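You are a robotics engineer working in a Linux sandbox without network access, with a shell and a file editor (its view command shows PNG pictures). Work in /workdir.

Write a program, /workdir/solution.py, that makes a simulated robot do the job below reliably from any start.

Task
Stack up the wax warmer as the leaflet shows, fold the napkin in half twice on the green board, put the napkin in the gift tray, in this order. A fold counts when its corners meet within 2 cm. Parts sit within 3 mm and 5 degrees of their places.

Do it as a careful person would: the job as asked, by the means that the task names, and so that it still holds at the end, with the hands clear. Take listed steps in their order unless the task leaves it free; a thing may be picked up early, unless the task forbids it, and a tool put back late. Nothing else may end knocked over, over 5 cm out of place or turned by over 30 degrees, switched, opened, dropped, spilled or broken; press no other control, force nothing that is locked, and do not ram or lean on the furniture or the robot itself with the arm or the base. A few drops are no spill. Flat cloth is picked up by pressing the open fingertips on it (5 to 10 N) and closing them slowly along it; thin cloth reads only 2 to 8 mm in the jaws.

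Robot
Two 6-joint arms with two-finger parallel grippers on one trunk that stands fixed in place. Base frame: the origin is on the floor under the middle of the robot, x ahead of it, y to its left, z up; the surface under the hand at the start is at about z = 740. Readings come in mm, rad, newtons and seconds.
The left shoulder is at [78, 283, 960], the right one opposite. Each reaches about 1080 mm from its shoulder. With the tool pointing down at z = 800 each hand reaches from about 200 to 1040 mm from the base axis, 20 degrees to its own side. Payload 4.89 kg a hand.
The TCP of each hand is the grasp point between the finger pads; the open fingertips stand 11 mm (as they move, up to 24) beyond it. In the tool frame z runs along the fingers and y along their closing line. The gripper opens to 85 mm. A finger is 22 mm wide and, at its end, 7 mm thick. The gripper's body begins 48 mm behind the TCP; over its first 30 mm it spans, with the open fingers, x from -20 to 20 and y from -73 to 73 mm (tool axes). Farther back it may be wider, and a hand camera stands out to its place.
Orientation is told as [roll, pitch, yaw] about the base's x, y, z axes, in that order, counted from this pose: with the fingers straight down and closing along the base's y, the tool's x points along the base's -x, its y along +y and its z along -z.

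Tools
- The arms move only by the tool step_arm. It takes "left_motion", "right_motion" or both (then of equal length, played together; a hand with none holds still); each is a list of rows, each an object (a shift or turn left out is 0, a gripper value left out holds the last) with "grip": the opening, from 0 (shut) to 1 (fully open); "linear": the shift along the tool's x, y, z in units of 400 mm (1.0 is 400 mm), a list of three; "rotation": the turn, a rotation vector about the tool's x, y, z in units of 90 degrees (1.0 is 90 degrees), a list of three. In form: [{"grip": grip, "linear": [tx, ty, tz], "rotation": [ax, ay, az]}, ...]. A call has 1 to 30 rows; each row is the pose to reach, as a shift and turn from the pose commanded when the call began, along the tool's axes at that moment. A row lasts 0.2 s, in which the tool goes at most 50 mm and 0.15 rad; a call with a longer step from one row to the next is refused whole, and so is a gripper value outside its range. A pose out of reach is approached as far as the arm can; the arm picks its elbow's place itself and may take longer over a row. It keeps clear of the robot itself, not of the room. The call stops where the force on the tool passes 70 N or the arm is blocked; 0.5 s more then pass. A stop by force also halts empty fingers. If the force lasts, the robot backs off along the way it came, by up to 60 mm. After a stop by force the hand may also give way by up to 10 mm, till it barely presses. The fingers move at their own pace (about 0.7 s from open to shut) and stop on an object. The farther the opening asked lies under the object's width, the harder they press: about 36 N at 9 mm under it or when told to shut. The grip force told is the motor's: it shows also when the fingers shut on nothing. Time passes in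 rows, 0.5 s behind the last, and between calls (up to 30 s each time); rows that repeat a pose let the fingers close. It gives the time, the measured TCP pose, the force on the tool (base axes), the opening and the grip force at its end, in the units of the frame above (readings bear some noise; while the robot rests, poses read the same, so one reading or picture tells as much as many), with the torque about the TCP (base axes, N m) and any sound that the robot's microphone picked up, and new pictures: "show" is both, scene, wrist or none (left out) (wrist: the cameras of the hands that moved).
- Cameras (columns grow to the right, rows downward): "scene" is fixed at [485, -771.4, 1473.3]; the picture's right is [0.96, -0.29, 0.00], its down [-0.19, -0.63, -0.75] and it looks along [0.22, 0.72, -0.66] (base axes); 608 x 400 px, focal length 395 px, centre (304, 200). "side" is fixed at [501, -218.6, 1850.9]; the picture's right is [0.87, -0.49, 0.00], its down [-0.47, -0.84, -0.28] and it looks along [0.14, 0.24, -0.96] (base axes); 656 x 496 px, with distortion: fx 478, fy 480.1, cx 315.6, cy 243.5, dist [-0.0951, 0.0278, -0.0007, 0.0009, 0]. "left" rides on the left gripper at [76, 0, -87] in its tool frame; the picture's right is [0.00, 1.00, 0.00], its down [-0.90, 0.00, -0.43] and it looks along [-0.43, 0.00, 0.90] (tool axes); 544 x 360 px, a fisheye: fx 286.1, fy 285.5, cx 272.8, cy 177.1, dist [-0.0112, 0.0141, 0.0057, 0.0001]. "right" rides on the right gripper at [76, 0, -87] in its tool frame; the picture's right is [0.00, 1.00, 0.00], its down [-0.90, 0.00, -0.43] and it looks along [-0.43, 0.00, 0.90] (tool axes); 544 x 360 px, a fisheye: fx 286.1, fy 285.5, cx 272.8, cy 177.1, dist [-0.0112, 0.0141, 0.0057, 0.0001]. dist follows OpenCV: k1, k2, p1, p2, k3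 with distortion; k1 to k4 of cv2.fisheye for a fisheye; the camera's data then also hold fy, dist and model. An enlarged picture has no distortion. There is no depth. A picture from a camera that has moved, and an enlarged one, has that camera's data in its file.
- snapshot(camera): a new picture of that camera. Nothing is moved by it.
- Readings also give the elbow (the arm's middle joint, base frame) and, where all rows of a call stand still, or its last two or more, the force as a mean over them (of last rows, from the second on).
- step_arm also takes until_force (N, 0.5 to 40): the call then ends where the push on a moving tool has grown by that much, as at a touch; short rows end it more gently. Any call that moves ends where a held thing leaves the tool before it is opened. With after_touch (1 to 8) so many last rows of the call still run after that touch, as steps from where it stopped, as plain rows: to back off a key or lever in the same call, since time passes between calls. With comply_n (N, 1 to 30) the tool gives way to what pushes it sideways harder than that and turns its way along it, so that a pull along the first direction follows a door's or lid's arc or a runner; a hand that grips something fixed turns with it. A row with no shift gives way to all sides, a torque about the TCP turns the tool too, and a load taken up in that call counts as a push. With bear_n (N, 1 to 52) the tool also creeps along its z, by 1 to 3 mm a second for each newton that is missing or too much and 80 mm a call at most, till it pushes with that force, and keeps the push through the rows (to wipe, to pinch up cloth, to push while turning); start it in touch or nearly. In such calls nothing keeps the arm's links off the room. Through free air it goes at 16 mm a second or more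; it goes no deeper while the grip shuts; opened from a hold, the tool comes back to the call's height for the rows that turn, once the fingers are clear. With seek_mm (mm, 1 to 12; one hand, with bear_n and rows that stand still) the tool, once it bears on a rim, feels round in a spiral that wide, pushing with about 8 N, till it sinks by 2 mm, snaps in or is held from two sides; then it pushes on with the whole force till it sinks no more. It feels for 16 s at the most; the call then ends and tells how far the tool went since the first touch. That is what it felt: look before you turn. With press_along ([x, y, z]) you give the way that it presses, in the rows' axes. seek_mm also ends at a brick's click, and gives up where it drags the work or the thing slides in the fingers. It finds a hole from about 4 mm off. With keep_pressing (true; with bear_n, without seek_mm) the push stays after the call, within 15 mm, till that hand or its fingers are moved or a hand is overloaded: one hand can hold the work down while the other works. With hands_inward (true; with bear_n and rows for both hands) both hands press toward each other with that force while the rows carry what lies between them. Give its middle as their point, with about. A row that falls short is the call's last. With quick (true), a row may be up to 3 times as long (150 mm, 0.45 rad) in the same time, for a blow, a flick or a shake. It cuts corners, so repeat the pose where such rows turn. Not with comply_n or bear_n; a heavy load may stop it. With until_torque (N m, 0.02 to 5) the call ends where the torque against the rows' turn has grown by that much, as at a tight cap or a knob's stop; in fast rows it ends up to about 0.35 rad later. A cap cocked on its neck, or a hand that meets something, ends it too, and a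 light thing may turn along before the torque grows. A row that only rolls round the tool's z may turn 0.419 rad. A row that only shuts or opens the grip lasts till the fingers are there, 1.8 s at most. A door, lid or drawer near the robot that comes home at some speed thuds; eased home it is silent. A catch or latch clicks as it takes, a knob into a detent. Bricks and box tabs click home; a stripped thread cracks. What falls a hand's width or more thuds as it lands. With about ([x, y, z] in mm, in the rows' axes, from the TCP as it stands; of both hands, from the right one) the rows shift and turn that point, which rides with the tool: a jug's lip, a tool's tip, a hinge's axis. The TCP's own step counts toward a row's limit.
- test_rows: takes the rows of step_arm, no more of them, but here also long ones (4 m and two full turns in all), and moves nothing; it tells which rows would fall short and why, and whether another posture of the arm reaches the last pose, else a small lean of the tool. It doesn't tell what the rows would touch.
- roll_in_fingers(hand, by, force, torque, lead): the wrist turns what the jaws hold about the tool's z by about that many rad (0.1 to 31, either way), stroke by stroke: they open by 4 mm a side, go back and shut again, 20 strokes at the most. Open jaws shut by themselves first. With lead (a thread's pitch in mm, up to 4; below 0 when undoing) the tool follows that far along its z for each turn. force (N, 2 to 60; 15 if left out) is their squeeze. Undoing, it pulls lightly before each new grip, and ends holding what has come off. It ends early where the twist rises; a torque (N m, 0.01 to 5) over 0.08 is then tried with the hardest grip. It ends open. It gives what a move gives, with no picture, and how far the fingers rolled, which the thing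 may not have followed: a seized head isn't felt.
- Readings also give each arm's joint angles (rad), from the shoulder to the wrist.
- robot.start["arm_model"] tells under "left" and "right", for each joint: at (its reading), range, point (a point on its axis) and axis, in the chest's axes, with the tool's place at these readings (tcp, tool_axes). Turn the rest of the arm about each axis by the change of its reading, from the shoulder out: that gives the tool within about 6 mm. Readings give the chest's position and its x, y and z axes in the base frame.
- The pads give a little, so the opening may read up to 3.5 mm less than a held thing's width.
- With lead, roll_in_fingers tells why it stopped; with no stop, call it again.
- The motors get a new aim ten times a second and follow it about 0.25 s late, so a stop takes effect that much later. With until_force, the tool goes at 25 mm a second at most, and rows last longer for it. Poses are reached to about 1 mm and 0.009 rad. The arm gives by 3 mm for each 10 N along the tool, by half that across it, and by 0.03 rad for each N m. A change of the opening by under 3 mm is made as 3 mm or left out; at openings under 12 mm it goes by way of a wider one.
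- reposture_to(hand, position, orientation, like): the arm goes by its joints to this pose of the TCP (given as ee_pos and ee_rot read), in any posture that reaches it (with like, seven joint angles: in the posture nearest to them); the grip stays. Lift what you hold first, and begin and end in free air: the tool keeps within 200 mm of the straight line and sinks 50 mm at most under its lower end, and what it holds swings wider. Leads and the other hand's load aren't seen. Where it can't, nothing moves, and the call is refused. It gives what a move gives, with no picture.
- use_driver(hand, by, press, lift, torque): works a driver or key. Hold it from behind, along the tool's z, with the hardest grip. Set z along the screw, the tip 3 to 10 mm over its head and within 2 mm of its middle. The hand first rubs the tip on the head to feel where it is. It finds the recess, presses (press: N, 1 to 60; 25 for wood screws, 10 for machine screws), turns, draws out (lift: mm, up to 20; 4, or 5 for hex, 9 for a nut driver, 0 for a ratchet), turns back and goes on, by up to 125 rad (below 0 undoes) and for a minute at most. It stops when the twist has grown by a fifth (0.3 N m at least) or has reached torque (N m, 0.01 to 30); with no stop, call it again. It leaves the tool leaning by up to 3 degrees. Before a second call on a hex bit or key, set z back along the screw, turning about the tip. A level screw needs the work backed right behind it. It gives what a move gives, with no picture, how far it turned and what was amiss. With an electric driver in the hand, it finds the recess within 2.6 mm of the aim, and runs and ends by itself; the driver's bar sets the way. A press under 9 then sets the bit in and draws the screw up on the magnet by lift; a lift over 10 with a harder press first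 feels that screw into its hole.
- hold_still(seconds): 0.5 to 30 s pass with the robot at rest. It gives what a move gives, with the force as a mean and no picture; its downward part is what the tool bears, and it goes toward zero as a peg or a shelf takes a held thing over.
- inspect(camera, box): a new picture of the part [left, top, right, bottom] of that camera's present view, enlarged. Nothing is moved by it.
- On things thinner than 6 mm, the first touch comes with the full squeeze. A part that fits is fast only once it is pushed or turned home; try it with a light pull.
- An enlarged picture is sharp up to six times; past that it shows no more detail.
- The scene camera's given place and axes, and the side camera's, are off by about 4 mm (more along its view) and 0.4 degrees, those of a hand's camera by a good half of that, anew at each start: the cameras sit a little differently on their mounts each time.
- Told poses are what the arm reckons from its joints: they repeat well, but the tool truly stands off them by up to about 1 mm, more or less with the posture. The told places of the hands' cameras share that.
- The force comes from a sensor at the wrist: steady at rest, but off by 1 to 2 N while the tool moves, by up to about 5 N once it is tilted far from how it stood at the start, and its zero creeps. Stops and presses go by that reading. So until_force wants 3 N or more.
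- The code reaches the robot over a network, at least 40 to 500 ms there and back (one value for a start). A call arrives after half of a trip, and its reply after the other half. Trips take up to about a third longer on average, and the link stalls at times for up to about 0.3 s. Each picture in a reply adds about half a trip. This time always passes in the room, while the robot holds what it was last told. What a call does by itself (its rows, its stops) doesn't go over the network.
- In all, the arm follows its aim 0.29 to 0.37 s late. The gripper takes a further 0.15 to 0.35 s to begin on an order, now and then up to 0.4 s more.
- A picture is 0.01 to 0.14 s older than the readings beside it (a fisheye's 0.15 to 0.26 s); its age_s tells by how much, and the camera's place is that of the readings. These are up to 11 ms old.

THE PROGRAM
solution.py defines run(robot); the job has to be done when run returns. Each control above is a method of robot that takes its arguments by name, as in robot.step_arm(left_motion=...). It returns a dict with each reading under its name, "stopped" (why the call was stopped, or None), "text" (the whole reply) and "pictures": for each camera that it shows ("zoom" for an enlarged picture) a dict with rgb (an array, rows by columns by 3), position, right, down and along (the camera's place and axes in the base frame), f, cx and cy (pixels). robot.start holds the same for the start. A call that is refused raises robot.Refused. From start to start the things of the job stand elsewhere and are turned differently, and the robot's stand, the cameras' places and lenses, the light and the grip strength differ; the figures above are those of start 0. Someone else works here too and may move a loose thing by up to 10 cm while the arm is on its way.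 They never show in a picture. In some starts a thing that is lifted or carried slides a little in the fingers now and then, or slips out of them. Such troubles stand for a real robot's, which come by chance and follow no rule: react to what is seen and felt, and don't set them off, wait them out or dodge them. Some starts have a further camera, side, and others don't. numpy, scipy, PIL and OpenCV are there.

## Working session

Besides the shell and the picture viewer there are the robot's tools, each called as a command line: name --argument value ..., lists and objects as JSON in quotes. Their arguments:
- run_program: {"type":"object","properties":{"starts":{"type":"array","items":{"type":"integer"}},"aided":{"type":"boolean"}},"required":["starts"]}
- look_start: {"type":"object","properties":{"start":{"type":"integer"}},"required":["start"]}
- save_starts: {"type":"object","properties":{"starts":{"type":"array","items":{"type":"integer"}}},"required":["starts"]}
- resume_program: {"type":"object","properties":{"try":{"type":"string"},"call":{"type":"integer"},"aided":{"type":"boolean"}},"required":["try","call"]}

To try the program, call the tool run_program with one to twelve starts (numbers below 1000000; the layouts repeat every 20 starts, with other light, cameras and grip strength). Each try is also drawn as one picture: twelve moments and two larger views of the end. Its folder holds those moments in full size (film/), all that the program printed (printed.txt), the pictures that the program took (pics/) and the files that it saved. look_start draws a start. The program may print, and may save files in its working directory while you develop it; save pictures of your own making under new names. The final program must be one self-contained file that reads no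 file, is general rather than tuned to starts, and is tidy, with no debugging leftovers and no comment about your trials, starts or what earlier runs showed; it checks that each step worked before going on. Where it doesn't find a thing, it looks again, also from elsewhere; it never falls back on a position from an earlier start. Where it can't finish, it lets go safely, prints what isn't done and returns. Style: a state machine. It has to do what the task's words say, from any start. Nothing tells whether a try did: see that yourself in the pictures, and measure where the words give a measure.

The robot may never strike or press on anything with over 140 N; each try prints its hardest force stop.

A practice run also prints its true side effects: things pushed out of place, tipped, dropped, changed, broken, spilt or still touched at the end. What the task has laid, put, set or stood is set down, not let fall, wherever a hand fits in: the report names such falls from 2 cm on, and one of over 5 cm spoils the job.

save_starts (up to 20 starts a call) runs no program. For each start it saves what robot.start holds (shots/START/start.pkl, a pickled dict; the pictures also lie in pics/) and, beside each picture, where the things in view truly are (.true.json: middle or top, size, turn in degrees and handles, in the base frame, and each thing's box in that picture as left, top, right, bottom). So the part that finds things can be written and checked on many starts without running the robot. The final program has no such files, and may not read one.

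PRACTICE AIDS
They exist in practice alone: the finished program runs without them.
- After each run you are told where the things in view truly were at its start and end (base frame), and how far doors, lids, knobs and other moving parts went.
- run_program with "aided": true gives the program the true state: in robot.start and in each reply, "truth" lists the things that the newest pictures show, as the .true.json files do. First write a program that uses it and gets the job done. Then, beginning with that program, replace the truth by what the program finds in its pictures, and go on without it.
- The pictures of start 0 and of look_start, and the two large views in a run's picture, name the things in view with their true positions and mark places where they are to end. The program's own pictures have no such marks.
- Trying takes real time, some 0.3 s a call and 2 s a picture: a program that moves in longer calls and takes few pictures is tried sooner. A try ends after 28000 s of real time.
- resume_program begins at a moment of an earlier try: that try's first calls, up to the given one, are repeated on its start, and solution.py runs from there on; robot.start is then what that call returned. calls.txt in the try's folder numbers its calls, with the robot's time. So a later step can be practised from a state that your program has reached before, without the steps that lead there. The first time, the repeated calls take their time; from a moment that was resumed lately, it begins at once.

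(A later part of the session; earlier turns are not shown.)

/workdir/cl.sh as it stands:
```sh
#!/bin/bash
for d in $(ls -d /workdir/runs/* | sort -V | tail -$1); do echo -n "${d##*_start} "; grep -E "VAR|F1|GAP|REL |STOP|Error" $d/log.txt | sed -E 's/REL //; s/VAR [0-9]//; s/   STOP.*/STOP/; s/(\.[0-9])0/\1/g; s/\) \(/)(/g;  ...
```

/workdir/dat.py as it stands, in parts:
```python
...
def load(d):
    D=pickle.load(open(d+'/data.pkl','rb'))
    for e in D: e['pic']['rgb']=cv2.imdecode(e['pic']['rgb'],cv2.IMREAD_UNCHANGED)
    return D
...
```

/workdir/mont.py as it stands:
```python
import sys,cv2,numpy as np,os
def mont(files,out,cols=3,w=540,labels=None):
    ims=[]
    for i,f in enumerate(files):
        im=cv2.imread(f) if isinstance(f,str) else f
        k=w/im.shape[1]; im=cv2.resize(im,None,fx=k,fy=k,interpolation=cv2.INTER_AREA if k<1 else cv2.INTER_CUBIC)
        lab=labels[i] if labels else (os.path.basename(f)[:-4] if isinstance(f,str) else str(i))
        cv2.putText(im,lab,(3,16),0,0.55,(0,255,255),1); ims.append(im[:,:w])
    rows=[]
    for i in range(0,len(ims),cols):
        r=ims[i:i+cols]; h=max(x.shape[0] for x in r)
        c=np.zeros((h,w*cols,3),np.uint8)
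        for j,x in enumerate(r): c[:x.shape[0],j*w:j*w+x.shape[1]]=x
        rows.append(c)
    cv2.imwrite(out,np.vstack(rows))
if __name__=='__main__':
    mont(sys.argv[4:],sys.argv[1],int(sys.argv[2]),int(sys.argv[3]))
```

run_program --starts '[1081,1088,1092,1086,1061,1068,1072,1065]' --aided true

```text
start 1081: the program ran to its end; ended at 245 s after 122 calls; force stops 0; side effects: none; picture: runs/046_start1081/film.png
truly, at the start (base frame, mm): warmer foot middle [736.0, 329.0, 750.0], turned 72.0 degrees; tealight cup middle [767.0, 620.0, 749.0], turned 41.0 degrees; tealight middle [591.0, 537.0, 756.0], turned -24.0 degrees; warmer sleeve middle [611.0, 356.0, 775.0], turned 21.0 degrees; copper collar middle [894.0, 340.0, 749.0], turned 63.0 degrees; melting dish middle [899.0, 557.0, 750.0], turned 68.0 degrees; wax tart middle [640.0, 441.0, 748.0], turned -170.0 degrees; pierced dome middle [812.0, 477.0, 760.0], turned 91.0 degrees; napkin middle [730.0, 75.0, 744.0], its own corners [[581.0, 217.0, 745.0], [587.0, -64.0, 745.0], [871.0, -62.0, 745.0], [864.0, 219.0, 745.0]], 100% lying open; green board top [710.0, 80.0, 744.0], turned -90.0 degrees; gift tray top [674.0, -235.0, 745.0], turned -93.0 degrees; gift tray middle [674.0, -235.0, 751.0], turned -93.0 degrees
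truly, at the end (base frame, mm): warmer foot middle [736.0, 328.0, 750.0], turned 72.0 degrees; tealight cup middle [767.0, 620.0, 749.0], turned 41.0 degrees; tealight middle [591.0, 537.0, 756.0], turned -24.0 degrees; warmer sleeve middle [611.0, 356.0, 775.0], turned 21.0 degrees; copper collar middle [894.0, 340.0, 749.0], turned 63.0 degrees; melting dish middle [899.0, 557.0, 750.0], turned 68.0 degrees; wax tart middle [640.0, 441.0, 748.0], turned -170.0 degrees; pierced dome middle [812.0, 477.0, 760.0], turned 91.0 degrees; napkin middle [674.0, 71.0, 748.0], its own corners [[599.0, 142.0, 746.0], [609.0, 130.0, 745.0], [617.0, 140.0, 745.0], [609.0, 144.0, 745.0]], 27% lying open; green board top [710.0, 80.0, 744.0], turned -90.0 degrees; gift tray top [674.0, -235.0, 745.0], turned -93.0 degrees; gift tray middle [674.0, -235.0, 751.0], turned -93.0 degrees
Done: stack the wax warmer
Done: fold the napkin twice
NOT DONE: put the napkin in the gift tray

start 1088: the program ran to its end; ended at 287 s after 162 calls; force stops 0; side effects: none; picture: runs/046_start1088/film.png
truly, at the start (base frame, mm): warmer foot middle [685.0, 350.0, 750.0], turned -18.0 degrees; tealight cup middle [679.0, 475.0, 749.0], turned -101.0 degrees; tealight middle [918.0, 487.0, 756.0], turned -168.0 degrees; warmer sleeve middle [579.0, 553.0, 775.0], turned -18.0 degrees; copper collar middle [809.0, 358.0, 749.0], turned -105.0 degrees; melting dish middle [906.0, 330.0, 750.0], turned -62.0 degrees; wax tart middle [562.0, 473.0, 748.0], turned -94.0 degrees; pierced dome middle [768.0, 543.0, 760.0], turned 84.0 degrees; napkin middle [699.0, 84.0, 744.0], its own corners [[570.0, 244.0, 745.0], [539.0, -35.0, 745.0], [820.0, -71.0, 745.0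], [851.0, 209.0, 745.0]], 100% lying open; green board top [710.0, 80.0, 744.0], turned -90.0 degrees; gift tray top [734.0, -233.0, 745.0], turned -85.0 degrees; gift tray middle [734.0, -233.0, 751.0], turned -85.0 degrees; wax tablet middle [705.0, 820.0, 789.0], turned -82.0 degrees
truly, at the end (base frame, mm): warmer foot middle [597.0, 349.0, 750.0], turned -15.0 degrees; tealight cup middle [679.0, 475.0, 749.0], turned -101.0 degrees; tealight middle [918.0, 487.0, 756.0], turned -168.0 degrees; warmer sleeve middle [579.0, 553.0, 775.0], turned -18.0 degrees; copper collar middle [809.0, 358.0, 749.0], turned -105.0 degrees; melting dish middle [906.0, 330.0, 750.0], turned -62.0 degrees; wax tart middle [562.0, 473.0, 748.0], turned -94.0 degrees; pierced dome middle [768.0, 543.0, 760.0], turned 84.0 degrees; napkin middle [735.0, 77.0, 748.0], its own corners [[661.0, 149.0, 747.0], [667.0, 136.0, 745.0], [678.0, 148.0, 745.0], [671.0, 148.0, 746.0]], 27% lying open; green board top [710.0, 80.0, 744.0], turned -90.0 degrees; gift tray top [734.0, -233.0, 745.0], turned -85.0 degrees; gift tray middle [734.0, -233.0, 751.0], turned -85.0 degrees
Done: stack the wax warmer
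Done: fold the napkin twice
NOT DONE: put the napkin in the gift tray

start 1092: the program ran to its end; ended at 208 s after 123 calls; force stops 0; side effects: none; picture: runs/046_start1092/film.png
truly, at the start (base frame, mm): warmer foot middle [753.0, 316.0, 750.0], turned -11.0 degrees; tealight cup middle [577.0, 472.0, 749.0], turned -13.0 degrees; tealight middle [592.0, 550.0, 756.0], turned -22.0 degrees; warmer sleeve middle [672.0, 428.0, 775.0], turned -22.0 degrees; copper collar middle [880.0, 329.0, 749.0], turned 47.0 degrees; melting dish middle [677.0, 591.0, 750.0], turned -117.0 degrees; wax tart middle [750.0, 411.0, 748.0], turned -24.0 degrees; pierced dome middle [873.0, 442.0, 760.0], turned 123.0 degrees; napkin middle [704.0, 66.0, 744.0], its own corners [[553.0, 207.0, 745.0], [563.0, -75.0, 745.0], [846.0, -70.0, 745.0], [836.0, 212.0, 745.0]], 100% lying open; green board top [710.0, 80.0, 744.0], turned -90.0 degrees; gift tray top [772.0, -232.0, 745.0], turned -85.0 degrees; wax tablet middle [705.0, 820.0, 789.0], turned -82.0 degrees; gift tray middle [772.0, -232.0, 751.0], turned -85.0 degrees; folded class t-shirt middle [752.0, 827.0, 771.0], turned -89.0 degrees; folded class t-shirt middle [744.0, 819.0, 750.0], turned -91.0 degrees
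truly, at the end (base frame, mm): warmer foot middle [753.0, 316.0, 750.0], turned -11.0 degrees; tealight cup middle [577.0, 472.0, 749.0], turned -13.0 degrees; tealight middle [592.0, 550.0, 756.0], turned -22.0 degrees; warmer sleeve middle [672.0, 428.0, 775.0], turned -22.0 degrees; copper collar middle [880.0, 329.0, 749.0], turned 47.0 degrees; melting dish middle [677.0, 591.0, 750.0], turned -117.0 degrees; wax tart middle [750.0, 411.0, 748.0], turned -24.0 degrees; pierced dome middle [873.0, 442.0, 760.0], turned 123.0 degrees; napkin middle [733.0, 70.0, 749.0], its own corners [[655.0, 141.0, 745.0], [674.0, 130.0, 745.0], [684.0, 141.0, 745.0], [664.0, 142.0, 745.0]], 27% lying open; green board top [710.0, 80.0, 744.0], turned -90.0 degrees; gift tray top [772.0, -232.0, 745.0], turned -85.0 degrees; gift tray middle [772.0, -232.0, 751.0], turned -85.0 degrees
Done: stack the wax warmer
Done: fold the napkin twice
NOT DONE: put the napkin in the gift tray

start 1086: the program ran to its end; ended at 219 s after 122 calls; force stops 0; side effects: none; picture: runs/046_start1086/film.png
truly, at the start (base frame, mm): warmer foot middle [709.0, 308.0, 750.0], turned -37.0 degrees; tealight cup middle [599.0, 502.0, 749.0], turned -176.0 degrees; tealight middle [584.0, 269.0, 756.0], turned 93.0 degrees; warmer sleeve middle [700.0, 556.0, 775.0], turned -8.0 degrees; copper collar middle [850.0, 349.0, 749.0], turned -26.0 degrees; melting dish middle [605.0, 421.0, 750.0], turned -99.0 degrees; wax tart middle [778.0, 411.0, 748.0], turned 89.0 degrees; pierced dome middle [831.0, 536.0, 760.0], turned 85.0 degrees; napkin middle [736.0, 24.0, 744.0], its own corners [[586.0, 165.0, 745.0], [594.0, -116.0, 745.0], [878.0, -112.0, 745.0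], [869.0, 169.0, 745.0]], 100% lying open; green board top [710.0, 30.0, 744.0], turned -90.0 degrees; gift tray top [684.0, -283.0, 745.0], turned -83.0 degrees; gift tray middle [684.0, -283.0, 751.0], turned -83.0 degrees; wax tablet middle [705.0, 770.0, 789.0], turned -82.0 degrees
truly, at the end (base frame, mm): warmer foot middle [709.0, 307.0, 750.0], turned -37.0 degrees; tealight cup middle [599.0, 502.0, 749.0], turned -176.0 degrees; tealight middle [584.0, 269.0, 756.0], turned 93.0 degrees; warmer sleeve middle [700.0, 556.0, 775.0], turned -8.0 degrees; copper collar middle [850.0, 349.0, 749.0], turned -26.0 degrees; melting dish middle [605.0, 421.0, 750.0], turned -99.0 degrees; wax tart middle [778.0, 411.0, 748.0], turned 89.0 degrees; pierced dome middle [831.0, 536.0, 760.0], turned 85.0 degrees; napkin middle [684.0, 21.0, 750.0], its own corners [[611.0, 94.0, 745.0], [622.0, 69.0, 745.0], [624.0, 70.0, 745.0], [619.0, 95.0, 745.0]], 27% lying open; green board top [710.0, 30.0, 744.0], turned -90.0 degrees; gift tray top [684.0, -283.0, 745.0], turned -83.0 degrees; gift tray middle [684.0, -283.0, 751.0], turned -83.0 degrees
Done: stack the wax warmer
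Done: fold the napkin twice
NOT DONE: put the napkin in the gift tray

start 1061: the program ran to its end; ended at 241 s after 122 calls; force stops 0; side effects: none; picture: runs/046_start1061/film.png
truly, at the start (base frame, mm): warmer foot middle [736.0, 329.0, 750.0], turned 72.0 degrees; tealight cup middle [767.0, 620.0, 749.0], turned 41.0 degrees; tealight middle [591.0, 537.0, 756.0], turned -24.0 degrees; warmer sleeve middle [611.0, 356.0, 775.0], turned 21.0 degrees; copper collar middle [894.0, 340.0, 749.0], turned 63.0 degrees; melting dish middle [899.0, 557.0, 750.0], turned 68.0 degrees; wax tart middle [640.0, 441.0, 748.0], turned -170.0 degrees; pierced dome middle [812.0, 477.0, 760.0], turned 91.0 degrees; napkin middle [730.0, 75.0, 744.0], its own corners [[581.0, 217.0, 745.0], [587.0, -64.0, 745.0], [871.0, -62.0, 745.0], [864.0, 219.0, 745.0]], 100% lying open; green board top [710.0, 80.0, 744.0], turned -90.0 degrees; gift tray top [674.0, -235.0, 745.0], turned -93.0 degrees; gift tray middle [674.0, -235.0, 751.0], turned -93.0 degrees
truly, at the end (base frame, mm): warmer foot middle [736.0, 329.0, 750.0], turned 72.0 degrees; tealight cup middle [767.0, 620.0, 749.0], turned 41.0 degrees; tealight middle [591.0, 537.0, 756.0], turned -24.0 degrees; warmer sleeve middle [611.0, 356.0, 775.0], turned 21.0 degrees; copper collar middle [894.0, 340.0, 749.0], turned 63.0 degrees; melting dish middle [899.0, 557.0, 750.0], turned 68.0 degrees; wax tart middle [640.0, 441.0, 748.0], turned -170.0 degrees; pierced dome middle [812.0, 477.0, 760.0], turned 91.0 degrees; napkin middle [671.0, 74.0, 748.0], its own corners [[594.0, 144.0, 747.0], [606.0, 133.0, 745.0], [614.0, 143.0, 745.0], [605.0, 146.0, 745.0]], 28% lying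 open; green board top [710.0, 80.0, 744.0], turned -90.0 degrees; gift tray top [674.0, -235.0, 745.0], turned -93.0 degrees; gift tray middle [674.0, -235.0, 751.0], turned -93.0 degrees
Done: stack the wax warmer
Done: fold the napkin twice
NOT DONE: put the napkin in the gift tray

start 1068: the program ran to its end; ended at 221 s after 122 calls; force stops 0; side effects: none; picture: runs/046_start1068/film.png
truly, at the start (base frame, mm): warmer foot middle [685.0, 350.0, 750.0], turned -18.0 degrees; tealight cup middle [679.0, 475.0, 749.0], turned -101.0 degrees; tealight middle [918.0, 487.0, 756.0], turned -168.0 degrees; warmer sleeve middle [579.0, 553.0, 775.0], turned -18.0 degrees; copper collar middle [809.0, 358.0, 749.0], turned -105.0 degrees; melting dish middle [906.0, 330.0, 750.0], turned -62.0 degrees; wax tart middle [562.0, 473.0, 748.0], turned -94.0 degrees; pierced dome middle [768.0, 543.0, 760.0], turned 84.0 degrees; napkin middle [699.0, 84.0, 744.0], its own corners [[570.0, 244.0, 745.0], [539.0, -35.0, 745.0], [820.0, -71.0, 745.0], [851.0, 209.0, 745.0]], 100% lying open; green board top [710.0, 80.0, 744.0], turned -90.0 degrees; gift tray top [734.0, -233.0, 745.0], turned -85.0 degrees; gift tray middle [734.0, -233.0, 751.0], turned -85.0 degrees
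truly, at the end (base frame, mm): warmer foot middle [685.0, 350.0, 750.0], turned -18.0 degrees; tealight cup middle [679.0, 475.0, 749.0], turned -101.0 degrees; tealight middle [918.0, 487.0, 756.0], turned -168.0 degrees; warmer sleeve middle [579.0, 553.0, 775.0], turned -18.0 degrees; copper collar middle [809.0, 358.0, 749.0], turned -105.0 degrees; melting dish middle [906.0, 330.0, 750.0], turned -62.0 degrees; wax tart middle [562.0, 473.0, 748.0], turned -94.0 degrees; pierced dome middle [768.0, 543.0, 760.0], turned 84.0 degrees; napkin middle [728.0, 75.0, 748.0], its own corners [[659.0, 147.0, 747.0], [655.0, 130.0, 745.0], [666.0, 141.0, 745.0], [666.0, 146.0, 746.0]], 26% lying open; green board top [710.0, 80.0, 744.0], turned -90.0 degrees; gift tray top [734.0, -233.0, 745.0], turned -85.0 degrees; gift tray middle [734.0, -233.0, 751.0], turned -85.0 degrees
Done: stack the wax warmer
Done: fold the napkin twice
NOT DONE: put the napkin in the gift tray

start 1072: the program ran to its end; ended at 308 s after 162 calls; force stops 0; side effects: none; picture: runs/046_start1072/film.png
truly, at the start (base frame, mm): warmer foot middle [752.0, 316.0, 750.0], turned -11.0 degrees; tealight cup middle [577.0, 472.0, 749.0], turned -13.0 degrees; tealight middle [592.0, 550.0, 756.0], turned -22.0 degrees; warmer sleeve middle [672.0, 428.0, 775.0], turned -22.0 degrees; copper collar middle [880.0, 330.0, 749.0], turned 47.0 degrees; melting dish middle [677.0, 591.0, 750.0], turned -117.0 degrees; wax tart middle [750.0, 412.0, 748.0], turned -24.0 degrees; pierced dome middle [873.0, 442.0, 760.0], turned 123.0 degrees; napkin middle [704.0, 66.0, 744.0], its own corners [[553.0, 207.0, 745.0], [563.0, -75.0, 745.0], [846.0, -69.0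, 745.0], [836.0, 212.0, 745.0]], 100% lying open; green board top [710.0, 80.0, 744.0], turned -90.0 degrees; gift tray top [772.0, -232.0, 745.0], turned -85.0 degrees; gift tray middle [772.0, -232.0, 751.0], turned -85.0 degrees; wax tablet middle [705.0, 820.0, 789.0], turned -82.0 degrees
truly, at the end (base frame, mm): warmer foot middle [687.0, 339.0, 750.0], turned -13.0 degrees; tealight cup middle [577.0, 472.0, 749.0], turned -13.0 degrees; tealight middle [592.0, 550.0, 756.0], turned -22.0 degrees; warmer sleeve middle [672.0, 428.0, 775.0], turned -22.0 degrees; copper collar middle [880.0, 330.0, 749.0], turned 47.0 degrees; melting dish middle [677.0, 591.0, 750.0], turned -117.0 degrees; wax tart middle [750.0, 412.0, 748.0], turned -24.0 degrees; pierced dome middle [873.0, 442.0, 760.0], turned 123.0 degrees; napkin middle [729.0, 69.0, 748.0], its own corners [[652.0, 140.0, 745.0], [666.0, 128.0, 745.0], [674.0, 137.0, 745.0], [661.0, 139.0, 745.0]], 28% lying open; green board top [710.0, 80.0, 744.0], turned -90.0 degrees; gift tray top [772.0, -232.0, 745.0], turned -85.0 degrees; gift tray middle [772.0, -232.0, 751.0], turned -85.0 degrees
Done: stack the wax warmer
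Done: fold the napkin twice
NOT DONE: put the napkin in the gift tray

start 1065: the program ran to its end; ended at 243 s after 122 calls; force stops 0; side effects: none; picture: runs/046_start1065/film.png
truly, at the start (base frame, mm): warmer foot middle [593.0, 191.0, 750.0], turned -23.0 degrees; tealight cup middle [488.0, 136.0, 749.0], turned 76.0 degrees; tealight middle [547.0, 314.0, 756.0], turned 45.0 degrees; warmer sleeve middle [652.0, 431.0, 775.0], turned 28.0 degrees; copper collar middle [773.0, 224.0, 749.0], turned -44.0 degrees; melting dish middle [819.0, 115.0, 750.0], turned -3.0 degrees; wax tart middle [730.0, 115.0, 748.0], turned -89.0 degrees; pierced dome middle [810.0, 401.0, 760.0], turned -162.0 degrees; napkin middle [630.0, -131.0, 744.0], its own corners [[488.0, 18.0, 745.0], [481.0, -263.0, 745.0], [764.0, -275.0, 745.0], [771.0, 6.0, 745.0]], 100% lying open; green board top [660.0, -120.0, 744.0], turned -90.0 degrees; gift tray top [609.0, -428.0, 745.0], turned -96.0 degrees; gift tray middle [609.0, -428.0, 751.0], turned -96.0 degrees; warmer leaflet middle [1022.0, 144.0, 873.0], turned -93.0 degrees; wax tablet middle [655.0, 620.0, 789.0], turned -82.0 degrees; folded class t-shirt middle [702.0, 627.0, 771.0], turned -89.0 degrees
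truly, at the end (base frame, mm): warmer foot middle [593.0, 191.0, 750.0], turned -23.0 degrees; tealight cup middle [488.0, 136.0, 749.0], turned 76.0 degrees; tealight middle [547.0, 314.0, 756.0], turned 45.0 degrees; warmer sleeve middle [652.0, 431.0, 775.0], turned 28.0 degrees; copper collar middle [773.0, 224.0, 749.0], turned -44.0 degrees; melting dish middle [819.0, 115.0, 750.0], turned -3.0 degrees; wax tart middle [730.0, 115.0, 748.0], turned -89.0 degrees; pierced dome middle [810.0, 401.0, 760.0], turned -162.0 degrees; napkin middle [605.0, -122.0, 748.0], its own corners [[528.0, -51.0, 746.0], [538.0, -62.0, 745.0], [548.0, -52.0, 745.0], [539.0, -50.0, 745.0]], 28% lying open; green board top [660.0, -120.0, 744.0], turned -90.0 degrees; gift tray top [609.0, -428.0, 745.0], turned -96.0 degrees; gift tray middle [609.0, -428.0, 751.0], turned -96.0 degrees; wax tablet middle [655.0, 620.0, 789.0], turned -82.0 degrees; folded class t-shirt middle [702.0, 627.0, 771.0], turned -89.0 degrees; folded class t-shirt middle [694.0, 619.0, 750.0], turned -91.0 degrees
Done: stack the wax warmer
Done: fold the napkin twice
NOT DONE: put the napkin in the gift tray
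```

```bash
cd /workdir; ./cl.sh 8
```

```text
1061 |g2.0 2.0|F1 (-4,2)(-1,2)|gop(42, 42)|goff (0.5,3.0,0.3)(0.4,0.2,0.3)|g4.3 4.3|(-11,-2)(9,-3)(1,-13)=20|
1065 |g2.0 2.0|F1 (-4,3)(-2,4)|gop(42, 42)|goff (-0.1,0.5,0.3)(-0.2,1.8,0.2)|g4.3 4.9|(-11,-1)(9,-2)(-1,-12)=20|
1068 |g1.9 1.9|F1 (-4,2)(0,3)|gop(42, 42)|goff (0.6,2.0,0.3)(-0.5,0.5,0.2)|g4.0 4.8|(-7,1)(0,-5)(-11,-16)=19|
1072 |g1.9 1.9|F1 (-6,3)(1,2)|gop(42, 42)|goff (1.0,0.0,0.3)(1.1,-1.0,0.2)|g1.6 2.9|(-9,1)(13,-2)(5,-11)=22|
1081 |g1.9 1.9|F1 (-5,2)(0,4)|gop(42, 37)|goff (-0.5,-0.8,0.3)(-3.2,2.0,0.2)|g3.6 5.2|(-10,-2)(8,-4)(0,-14)=18|
1086 |g1.9 1.9|F1 (-6,3)(0,3)|gop(42, 37)|goff (0.2,0.0,0.3)(-1.3,1.0,0.2)|g4.9 4.9|(-8,-1)(5,-25)(3,-26)=27|
1088 |g2.1 2.1|F1 (-5,3)(-1,3)|gop(42, 37)|goff (-0.2,1.5,0.3)(-1.3,1.0,0.3)|g6.1 5.2|(-10,1)(7,0)(-4,-12)=17|
1092 |g2.0 2.0|F1 (-5,3)(-1,3)|gop(42, 37)|goff (0.8,0.5,0.3)(-0.2,0.2,0.3)|g4.8 5.6|(-9,-1)(20,-1)(10,-12)=29|
```

```bash
cd /workdir; cat > t19.py <<'E'
import pickle,cv2,glob,sys
from mont import mont
ims=[];lab=[]
for n in (1061,1081,1086,1092,1072,1068):
    D=[d for d in pickle.load(open('runs/046_start%d/data.pkl'%n,'rb')) if d['tag']=='second_fold'][-2:]
    for d in D:
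        im=cv2.imdecode(d['pic']['rgb'],1)[...,::-1]; h,w=im.shape[:2]; im=im[h//6:h*5//6,w//6:w*5//6]
        ims.append(cv2.resize((255*(im/255.)**.7).astype('uint8'),(300,300))); lab.append('%d %s %.1f'%(n,d['hand'],d['gap']))
mont(ims,'view/m.png',4,300,lab)
E
python3 t19.py
```

```text
(no output)
```

View /workdir/view/m.png

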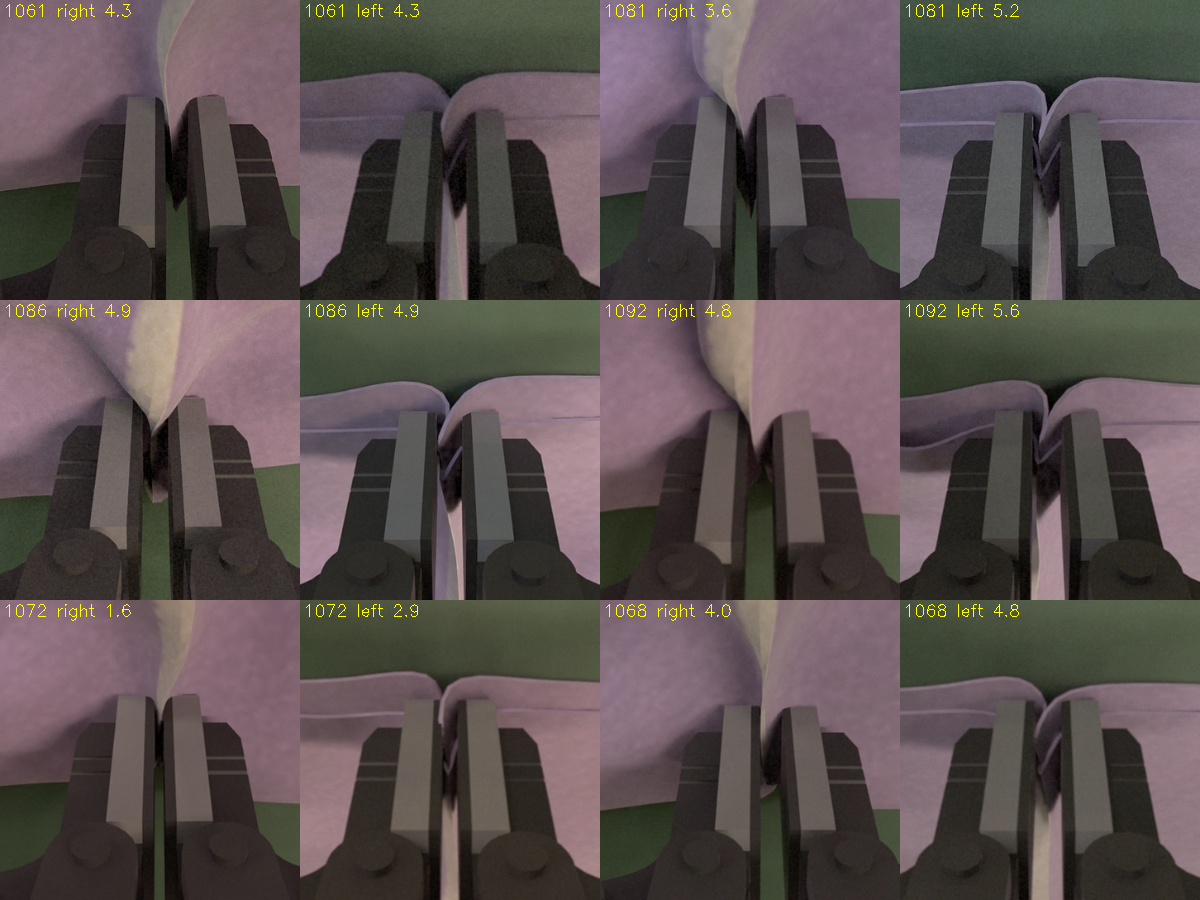

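```bash
cd /workdir; ls; wc -l src/*.py; cat src/a_base.py src/b_view.py
```

```text
__pycache__
base.py
cl.sh
cloth.py
counter.txt
dat.py
dev.py
exp1.py
exp2.py
exp3.py
exp4.py
exp5.py
exp6.py
exp7.py
last.sh
lg.sh
lib.py
log.txt
mont.py
mounts.pkl
pics
runs
s1.py
shots
sim.py
sm.sh
solution.py
src
src_ctx6
st.sh
start0
t1.py
t10.py
t11.py
t12.py
t13.py
t14.py
t15.py
t16.py
t17.py
t18.py
t19.py
t2.py
t3.py
t4.py
t5.py
t6.py
t7.py
t8.py
t9.py
tr.py
v0.py
view
  153 src/a_base.py
   99 src/b_view.py
   91 src/c_parts.py
   71 src/d_flat.py
  110 src/e_rig.py
  337 src/f_job.py
  282 src/g_cloth.py
 1143 total
"""Stack the wax warmer, fold the napkin twice on the board and lay it in the gift tray.

Lengths are in mm, angles in degrees, and places in the robot's base frame.
"""
import itertools
import math
from collections import Counter
from dataclasses import dataclass

import cv2
import numpy as np
from scipy.ndimage import maximum_filter1d
from scipy.optimize import least_squares
from scipy.spatial.transform import Rotation

STEPS = ['stack the wax warmer', 'fold the napkin twice', 'put the napkin in the gift tray']

AHEAD, LEFT, UP = np.eye(3)
HANDS = ('left', 'right')
SIDE = {'left': 1, 'right': -1}
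SHOULDER = {hand: np.array([60., 420. * SIDE[hand], 960.]) for hand in HANDS}   # where the upper arm swings
TABLE = 740.0                     # nominal height; the true one is felt
WIDE = 85.0                       # full opening of a gripper


@dataclass(frozen=True)
class Part:
    """A round part of the warmer. Heights count from its underside."""
    name: str
    radius: float
    height: float
    seat: float                   # its underside over the table, once it is stacked
    width: float                  # where the jaws take it
    hold: float                   # height of the fingertips in that grasp
    rims: tuple                   # edges that show from above as (radius, height), plainest first
    skirts: tuple                 # edges that show only on the camera's side
    face: tuple                   # band that shows its colour: inner radius, outer radius
    colour: tuple                 # against the table, see View.colours


FOOT = Part('foot', 46, 20, 0, 92, 0, ((46, 19), (29.5, 19)), (), (0, 42), (.31, -.23, -.95))
CUP = Part('tealight cup', 21.5, 18, 9, 43, 12, ((21.5, 18),), ((21.25, 0),), (0, 19), (.32, -1.08, -1.0))
TEALIGHT = Part('tealight', 19, 32, 13, 38, 16, ((19, 24),), ((19, 1),), (4, 16), (-.02, .02, .27))
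SLEEVE = Part('sleeve', 29, 70, 14, 58, 42, ((29, 69), (25, 69)), ((29, 1),), (24, 28), (-.31, .06, -.5))
COLLAR = Part('collar', 29, 19, 77, 58, 9, ((29, 18), (25, 18)), ((29, 6.5),), (22, 28), (.35, -.30, -.7))
DISH = Part('dish', 29, 20, 89, 58, 10, ((29, 19), (26, 20)), ((29, 6),), (0, 27), (0, .03, .14))
TART = Part('wax tart', 17, 16, 101, 34, 9, ((16.6, 15),), ((14, 0),), (0, 14), (.45, .21, -.05))
DOME = Part('dome', 32, 41, 102, 17.5, 26, ((31.75, 8.5), (9, 38)), ((31.75, 0),), (0, 27), (-.44, .08, -.47))
STACK = (FOOT, CUP, TEALIGHT, SLEEVE, COLLAR, DISH, TART, DOME)
PLAINEST_FIRST = (FOOT, DOME, SLEEVE, TART, CUP, COLLAR, TEALIGHT, DISH)

NAPKIN_COLOUR = (.13, .29, -.15)
BOARD_COLOUR = (-.27, -.15, -.58)
TRAY_COLOUR = (.17, -.29, -.07)


class GiveUp(Exception):
    """The job cannot be carried on."""


# ---------------------------------------------------------------- geometry

def length(v):
    return float(np.linalg.norm(v))


def unit(v):
    return np.asarray(v, float) / length(v)


def at(xy, z):
    return np.array([xy[0], xy[1], z], float)


def apart(a, b):
    """Distance as seen from above."""
    return math.hypot(a[0] - b[0], a[1] - b[1])


def resample(points, marks, count):
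    """So many points on a line through others, evenly spaced by the marks of these."""
    return np.array([np.interp(np.linspace(0, marks[-1], count), marks, column) for column in np.transpose(points)]).T


def turn(axis, degrees):
    return Rotation.from_rotvec(unit(axis) * math.radians(degrees)).as_matrix()


def tool_axes(roll_pitch_yaw):
    return Rotation.from_euler('xyz', roll_pitch_yaw).as_matrix() @ np.diag([-1., 1., -1.])


def down(yaw=0., lean=0.):
    """Tool axes with the fingers down; with lean they point that much forward."""
    return tool_axes(np.radians([0, -lean, yaw]))


def heading(direction):
    return math.degrees(math.atan2(direction[1], direction[0]))


def tip_length(gap):
    """How far the fingertips stand beyond the TCP."""
    return float(np.interp(gap, [0, 17, 33, 42, 58, 70, 85], [24, 24, 23, 22, 19.5, 16.5, 11]))


def closing(opening):
    """Openings, row by row, with which the jaws shut slowly on cloth."""
    return [*np.arange(opening - 4, 11, -4), 6, 0, 0, 0]


def tips_at(point, axes, gap=0.):
    """The TCP that has the fingertips over a point, their lowest edge at its height."""
    edge = 11 * abs(axes[2, 0]) + (7 + gap / 2) * abs(axes[2, 1])
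    return point - axes[:, 2] * tip_length(gap) + UP * edge


def in_reach(hand, point, axes):
    """Whether upper arm and forearm span the way to the wrist, with some to spare."""
    wrist = point - axes[:, 2] * 242 - SHOULDER[hand]
    bearing = math.atan2(wrist[1], wrist[0]) + math.asin(SIDE[hand] * 134 / max(134, length(wrist[:2])))
    across = np.array([-math.sin(bearing), math.cos(bearing), 0])
    return length(wrist - across * (wrist @ across) - 100 * unit(np.cross(axes[:, 2], across))) < 803


def leaned_to_reach(hand, point, axes):
    """The axes, with the fingers leaning away from the shoulder as far as it takes to get there."""
    hinge = np.cross(point - SHOULDER[hand], UP)
    choices = [turn(hinge, lean) @ axes for lean in range(0, 45, 5)]
    return next((choice for choice in choices if in_reach(hand, point, choice)), choices[-1])


def hand_points(gap):
    """Outermost points of fingers, links and camera, in the tool's axes."""
    tip, half = tip_length(gap), gap / 2
    outline = [(11, half, tip), (11, half + 7, tip), (0, half + 7, tip), (11, half + 12, tip - 20),
               (13, half + 20, tip - 36), (15, half + 28, -25), (20, 73, -48), (20, 30, -48)]
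    points = [(i * x, j * y, z) for x, y, z in outline for i in (-1, 1) for j in (-1, 1)]
    return np.array(points + list(itertools.product((45, 70, 98), (-24, 0, 24), (-66,))))


def clearance(points, obstacles):
    """Least distance of points from upright cylinders, each given as (place, radius, top)."""
    return min((np.maximum(np.linalg.norm((points - place)[:, :2], axis=1) - radius, points[:, 2] - top).min()
                for place, radius, top in obstacles), default=math.inf)


def lift_needed(points, obstacles):
    """For each set of points, how far it has to rise to pass well clear of such cylinders."""
    return np.max([np.where(np.linalg.norm((points - place)[..., :2], axis=-1) < radius + 12,
                            top + 12 - points[..., 2], 0).max(-1) for place, radius, top in obstacles], axis=0)


# ---------------------------------------------------------------- pictures

class Camera:
    """What is learnt about a hand's camera while the job runs."""

    def __init__(self):
        self.mount = np.zeros(6)
        self.table_colour = np.zeros(3)

    def learn_table(self, views, patch):
        """Take the colour of the bare table from points that mostly lie on it."""
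        self.table_colour = np.zeros(3)
        seen = np.vstack([colours[shows] for colours, shows in (view.colours(patch) for view in views)])
        if not len(seen):
            raise GiveUp('the table does not show in the pictures')
        guess = np.median(seen[seen[:, 2] >= np.percentile(seen[:, 2], 40)], axis=0)
        for _ in range(4):
            guess = np.average(seen, axis=0, weights=likeness(seen, guess, (.06, .06, .3)) + 1e-9)
        self.table_colour = guess


class View:
    """A picture from a hand's camera, with the pose of that hand."""

    def __init__(self, picture, tcp, tool, gap, camera):
        self.picture, self.tcp, self.tool, self.gap, self.camera = picture, tcp, tool, gap, camera
        self.focal = np.array([picture['f'], picture.get('fy', picture['f'])])
        self.middle = np.array([picture['cx'], picture['cy']])
        self.fisheye = picture['dist'] if picture.get('model') == 'fisheye' else None
        self.remount(camera.mount)
        self.free = self._beside_fingers()
        self._slopes = {}

    def remount(self, mount):
        """Correct the camera's told place by a shift and a turn in the tool's axes."""
        told = np.array([self.picture[key] for key in ('right', 'down', 'along')]).T
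        self.eye = np.array(self.picture['position']) + self.tool @ mount[:3]
        self.axes = Rotation.from_rotvec(self.tool @ mount[3:]).as_matrix() @ told

    def project(self, points):
        d = (np.asarray(points) - self.eye) @ self.axes
        if self.fisheye is None:
            return self.middle + self.focal * d[..., :2] / np.maximum(d[..., 2:], 1e-3)
        r = np.hypot(d[..., 0], d[..., 1]) + 1e-9
        angle = np.arctan2(r, d[..., 2])
        bend = np.polyval([*self.fisheye[3::-1], 1], np.minimum(angle, 1.4) ** 2)
        return self.middle + self.focal * d[..., :2] * (angle * bend / r)[..., None]

    def _beside_fingers(self):
        free = np.ones(self.picture['rgb'].shape[:2], np.uint8)
        tip, half = tip_length(self.gap), self.gap / 2
        pad = [(13, half - 2, tip + 2), (13, half + 9, tip + 2), (13, half - 2, tip - 38), (14, half + 18, tip - 36)]
        links = [(16, half, tip - 36), (17, half + 24, tip - 36), (21, 8, -48), (21, 75, -48)]
        for side, piece in itertools.product((-1, 1), (pad, links)):
            corners = np.array([(s * x, side * y, z) for x, y, z in piece for s in (-1, 1)])
            pixels = np.clip(self.project(self.tcp + corners @ self.tool.T), -9999, 9999)
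            cv2.fillConvexPoly(free, cv2.convexHull(pixels.astype(np.int32)), 0)
        free[:2] = free[-2:] = free[:, :2] = free[:, -2:] = 0
        return free

    @staticmethod
    def sample(image, pixels):
        grid = pixels.reshape(-1, pixels.shape[-2], 2).astype(np.float32)
        values = cv2.remap(image, grid, None, cv2.INTER_LINEAR)
        return values.reshape(pixels.shape[:-1] + image.shape[2:])

    def colours(self, points):
        """Colours against the table's (log of red/green, blue/green, brightness), and which points show."""
        pixels = self.project(points)
        red, green, blue = np.moveaxis(np.log(self.sample(self.picture['rgb'], pixels) + np.float32(8)), -1, 0)
        colours = np.stack([red - green, blue - green, (red + green + blue) / 3], -1)
        return colours - np.float32(self.camera.table_colour), self.sample(self.free, pixels) > 0

    def edges(self, points, tangents, blur):
        """How plainly (0 to 1) an edge runs along each tangent, and which points show."""
        if blur not in self._slopes:
            smooth = cv2.GaussianBlur(np.log(self.picture['rgb'].astype(np.float32) + 20), (0, 0), blur)
            self._slopes[blur] = [cv2.Sobel(smooth, -1, i, 1 - i, scale=blur / 8) for i in (1, 0)]
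        pixels = self.project(points)
        t = self.project(points + tangents * .5) - pixels
        t /= np.linalg.norm(t, axis=-1, keepdims=True) + 1e-9
        du, dv = (self.sample(slope, pixels) for slope in self._slopes[blur])
        across = np.linalg.norm(du * t[..., 1:] - dv * t[..., :1], axis=-1)
        along = np.linalg.norm(du * t[..., :1] + dv * t[..., 1:], axis=-1)
        strength = np.maximum(across - along, 0)
        shows = self.sample(self.free, pixels) > 0
        return shows * strength / (strength + .03), shows


def plane(centre, half_x, half_y, step):
    """A level grid of points round a centre."""
    x, y = (np.arange(-half, half + 1e-6, step) for half in (half_x, half_y))
    return centre + x[:, None, None] * AHEAD + y[:, None] * LEFT


def likeness(colours, wanted, spread=(.15, .2, .45)):
    return np.exp(-.5 * (((colours - wanted) / spread) ** 2).sum(-1)).astype(np.float32)
```

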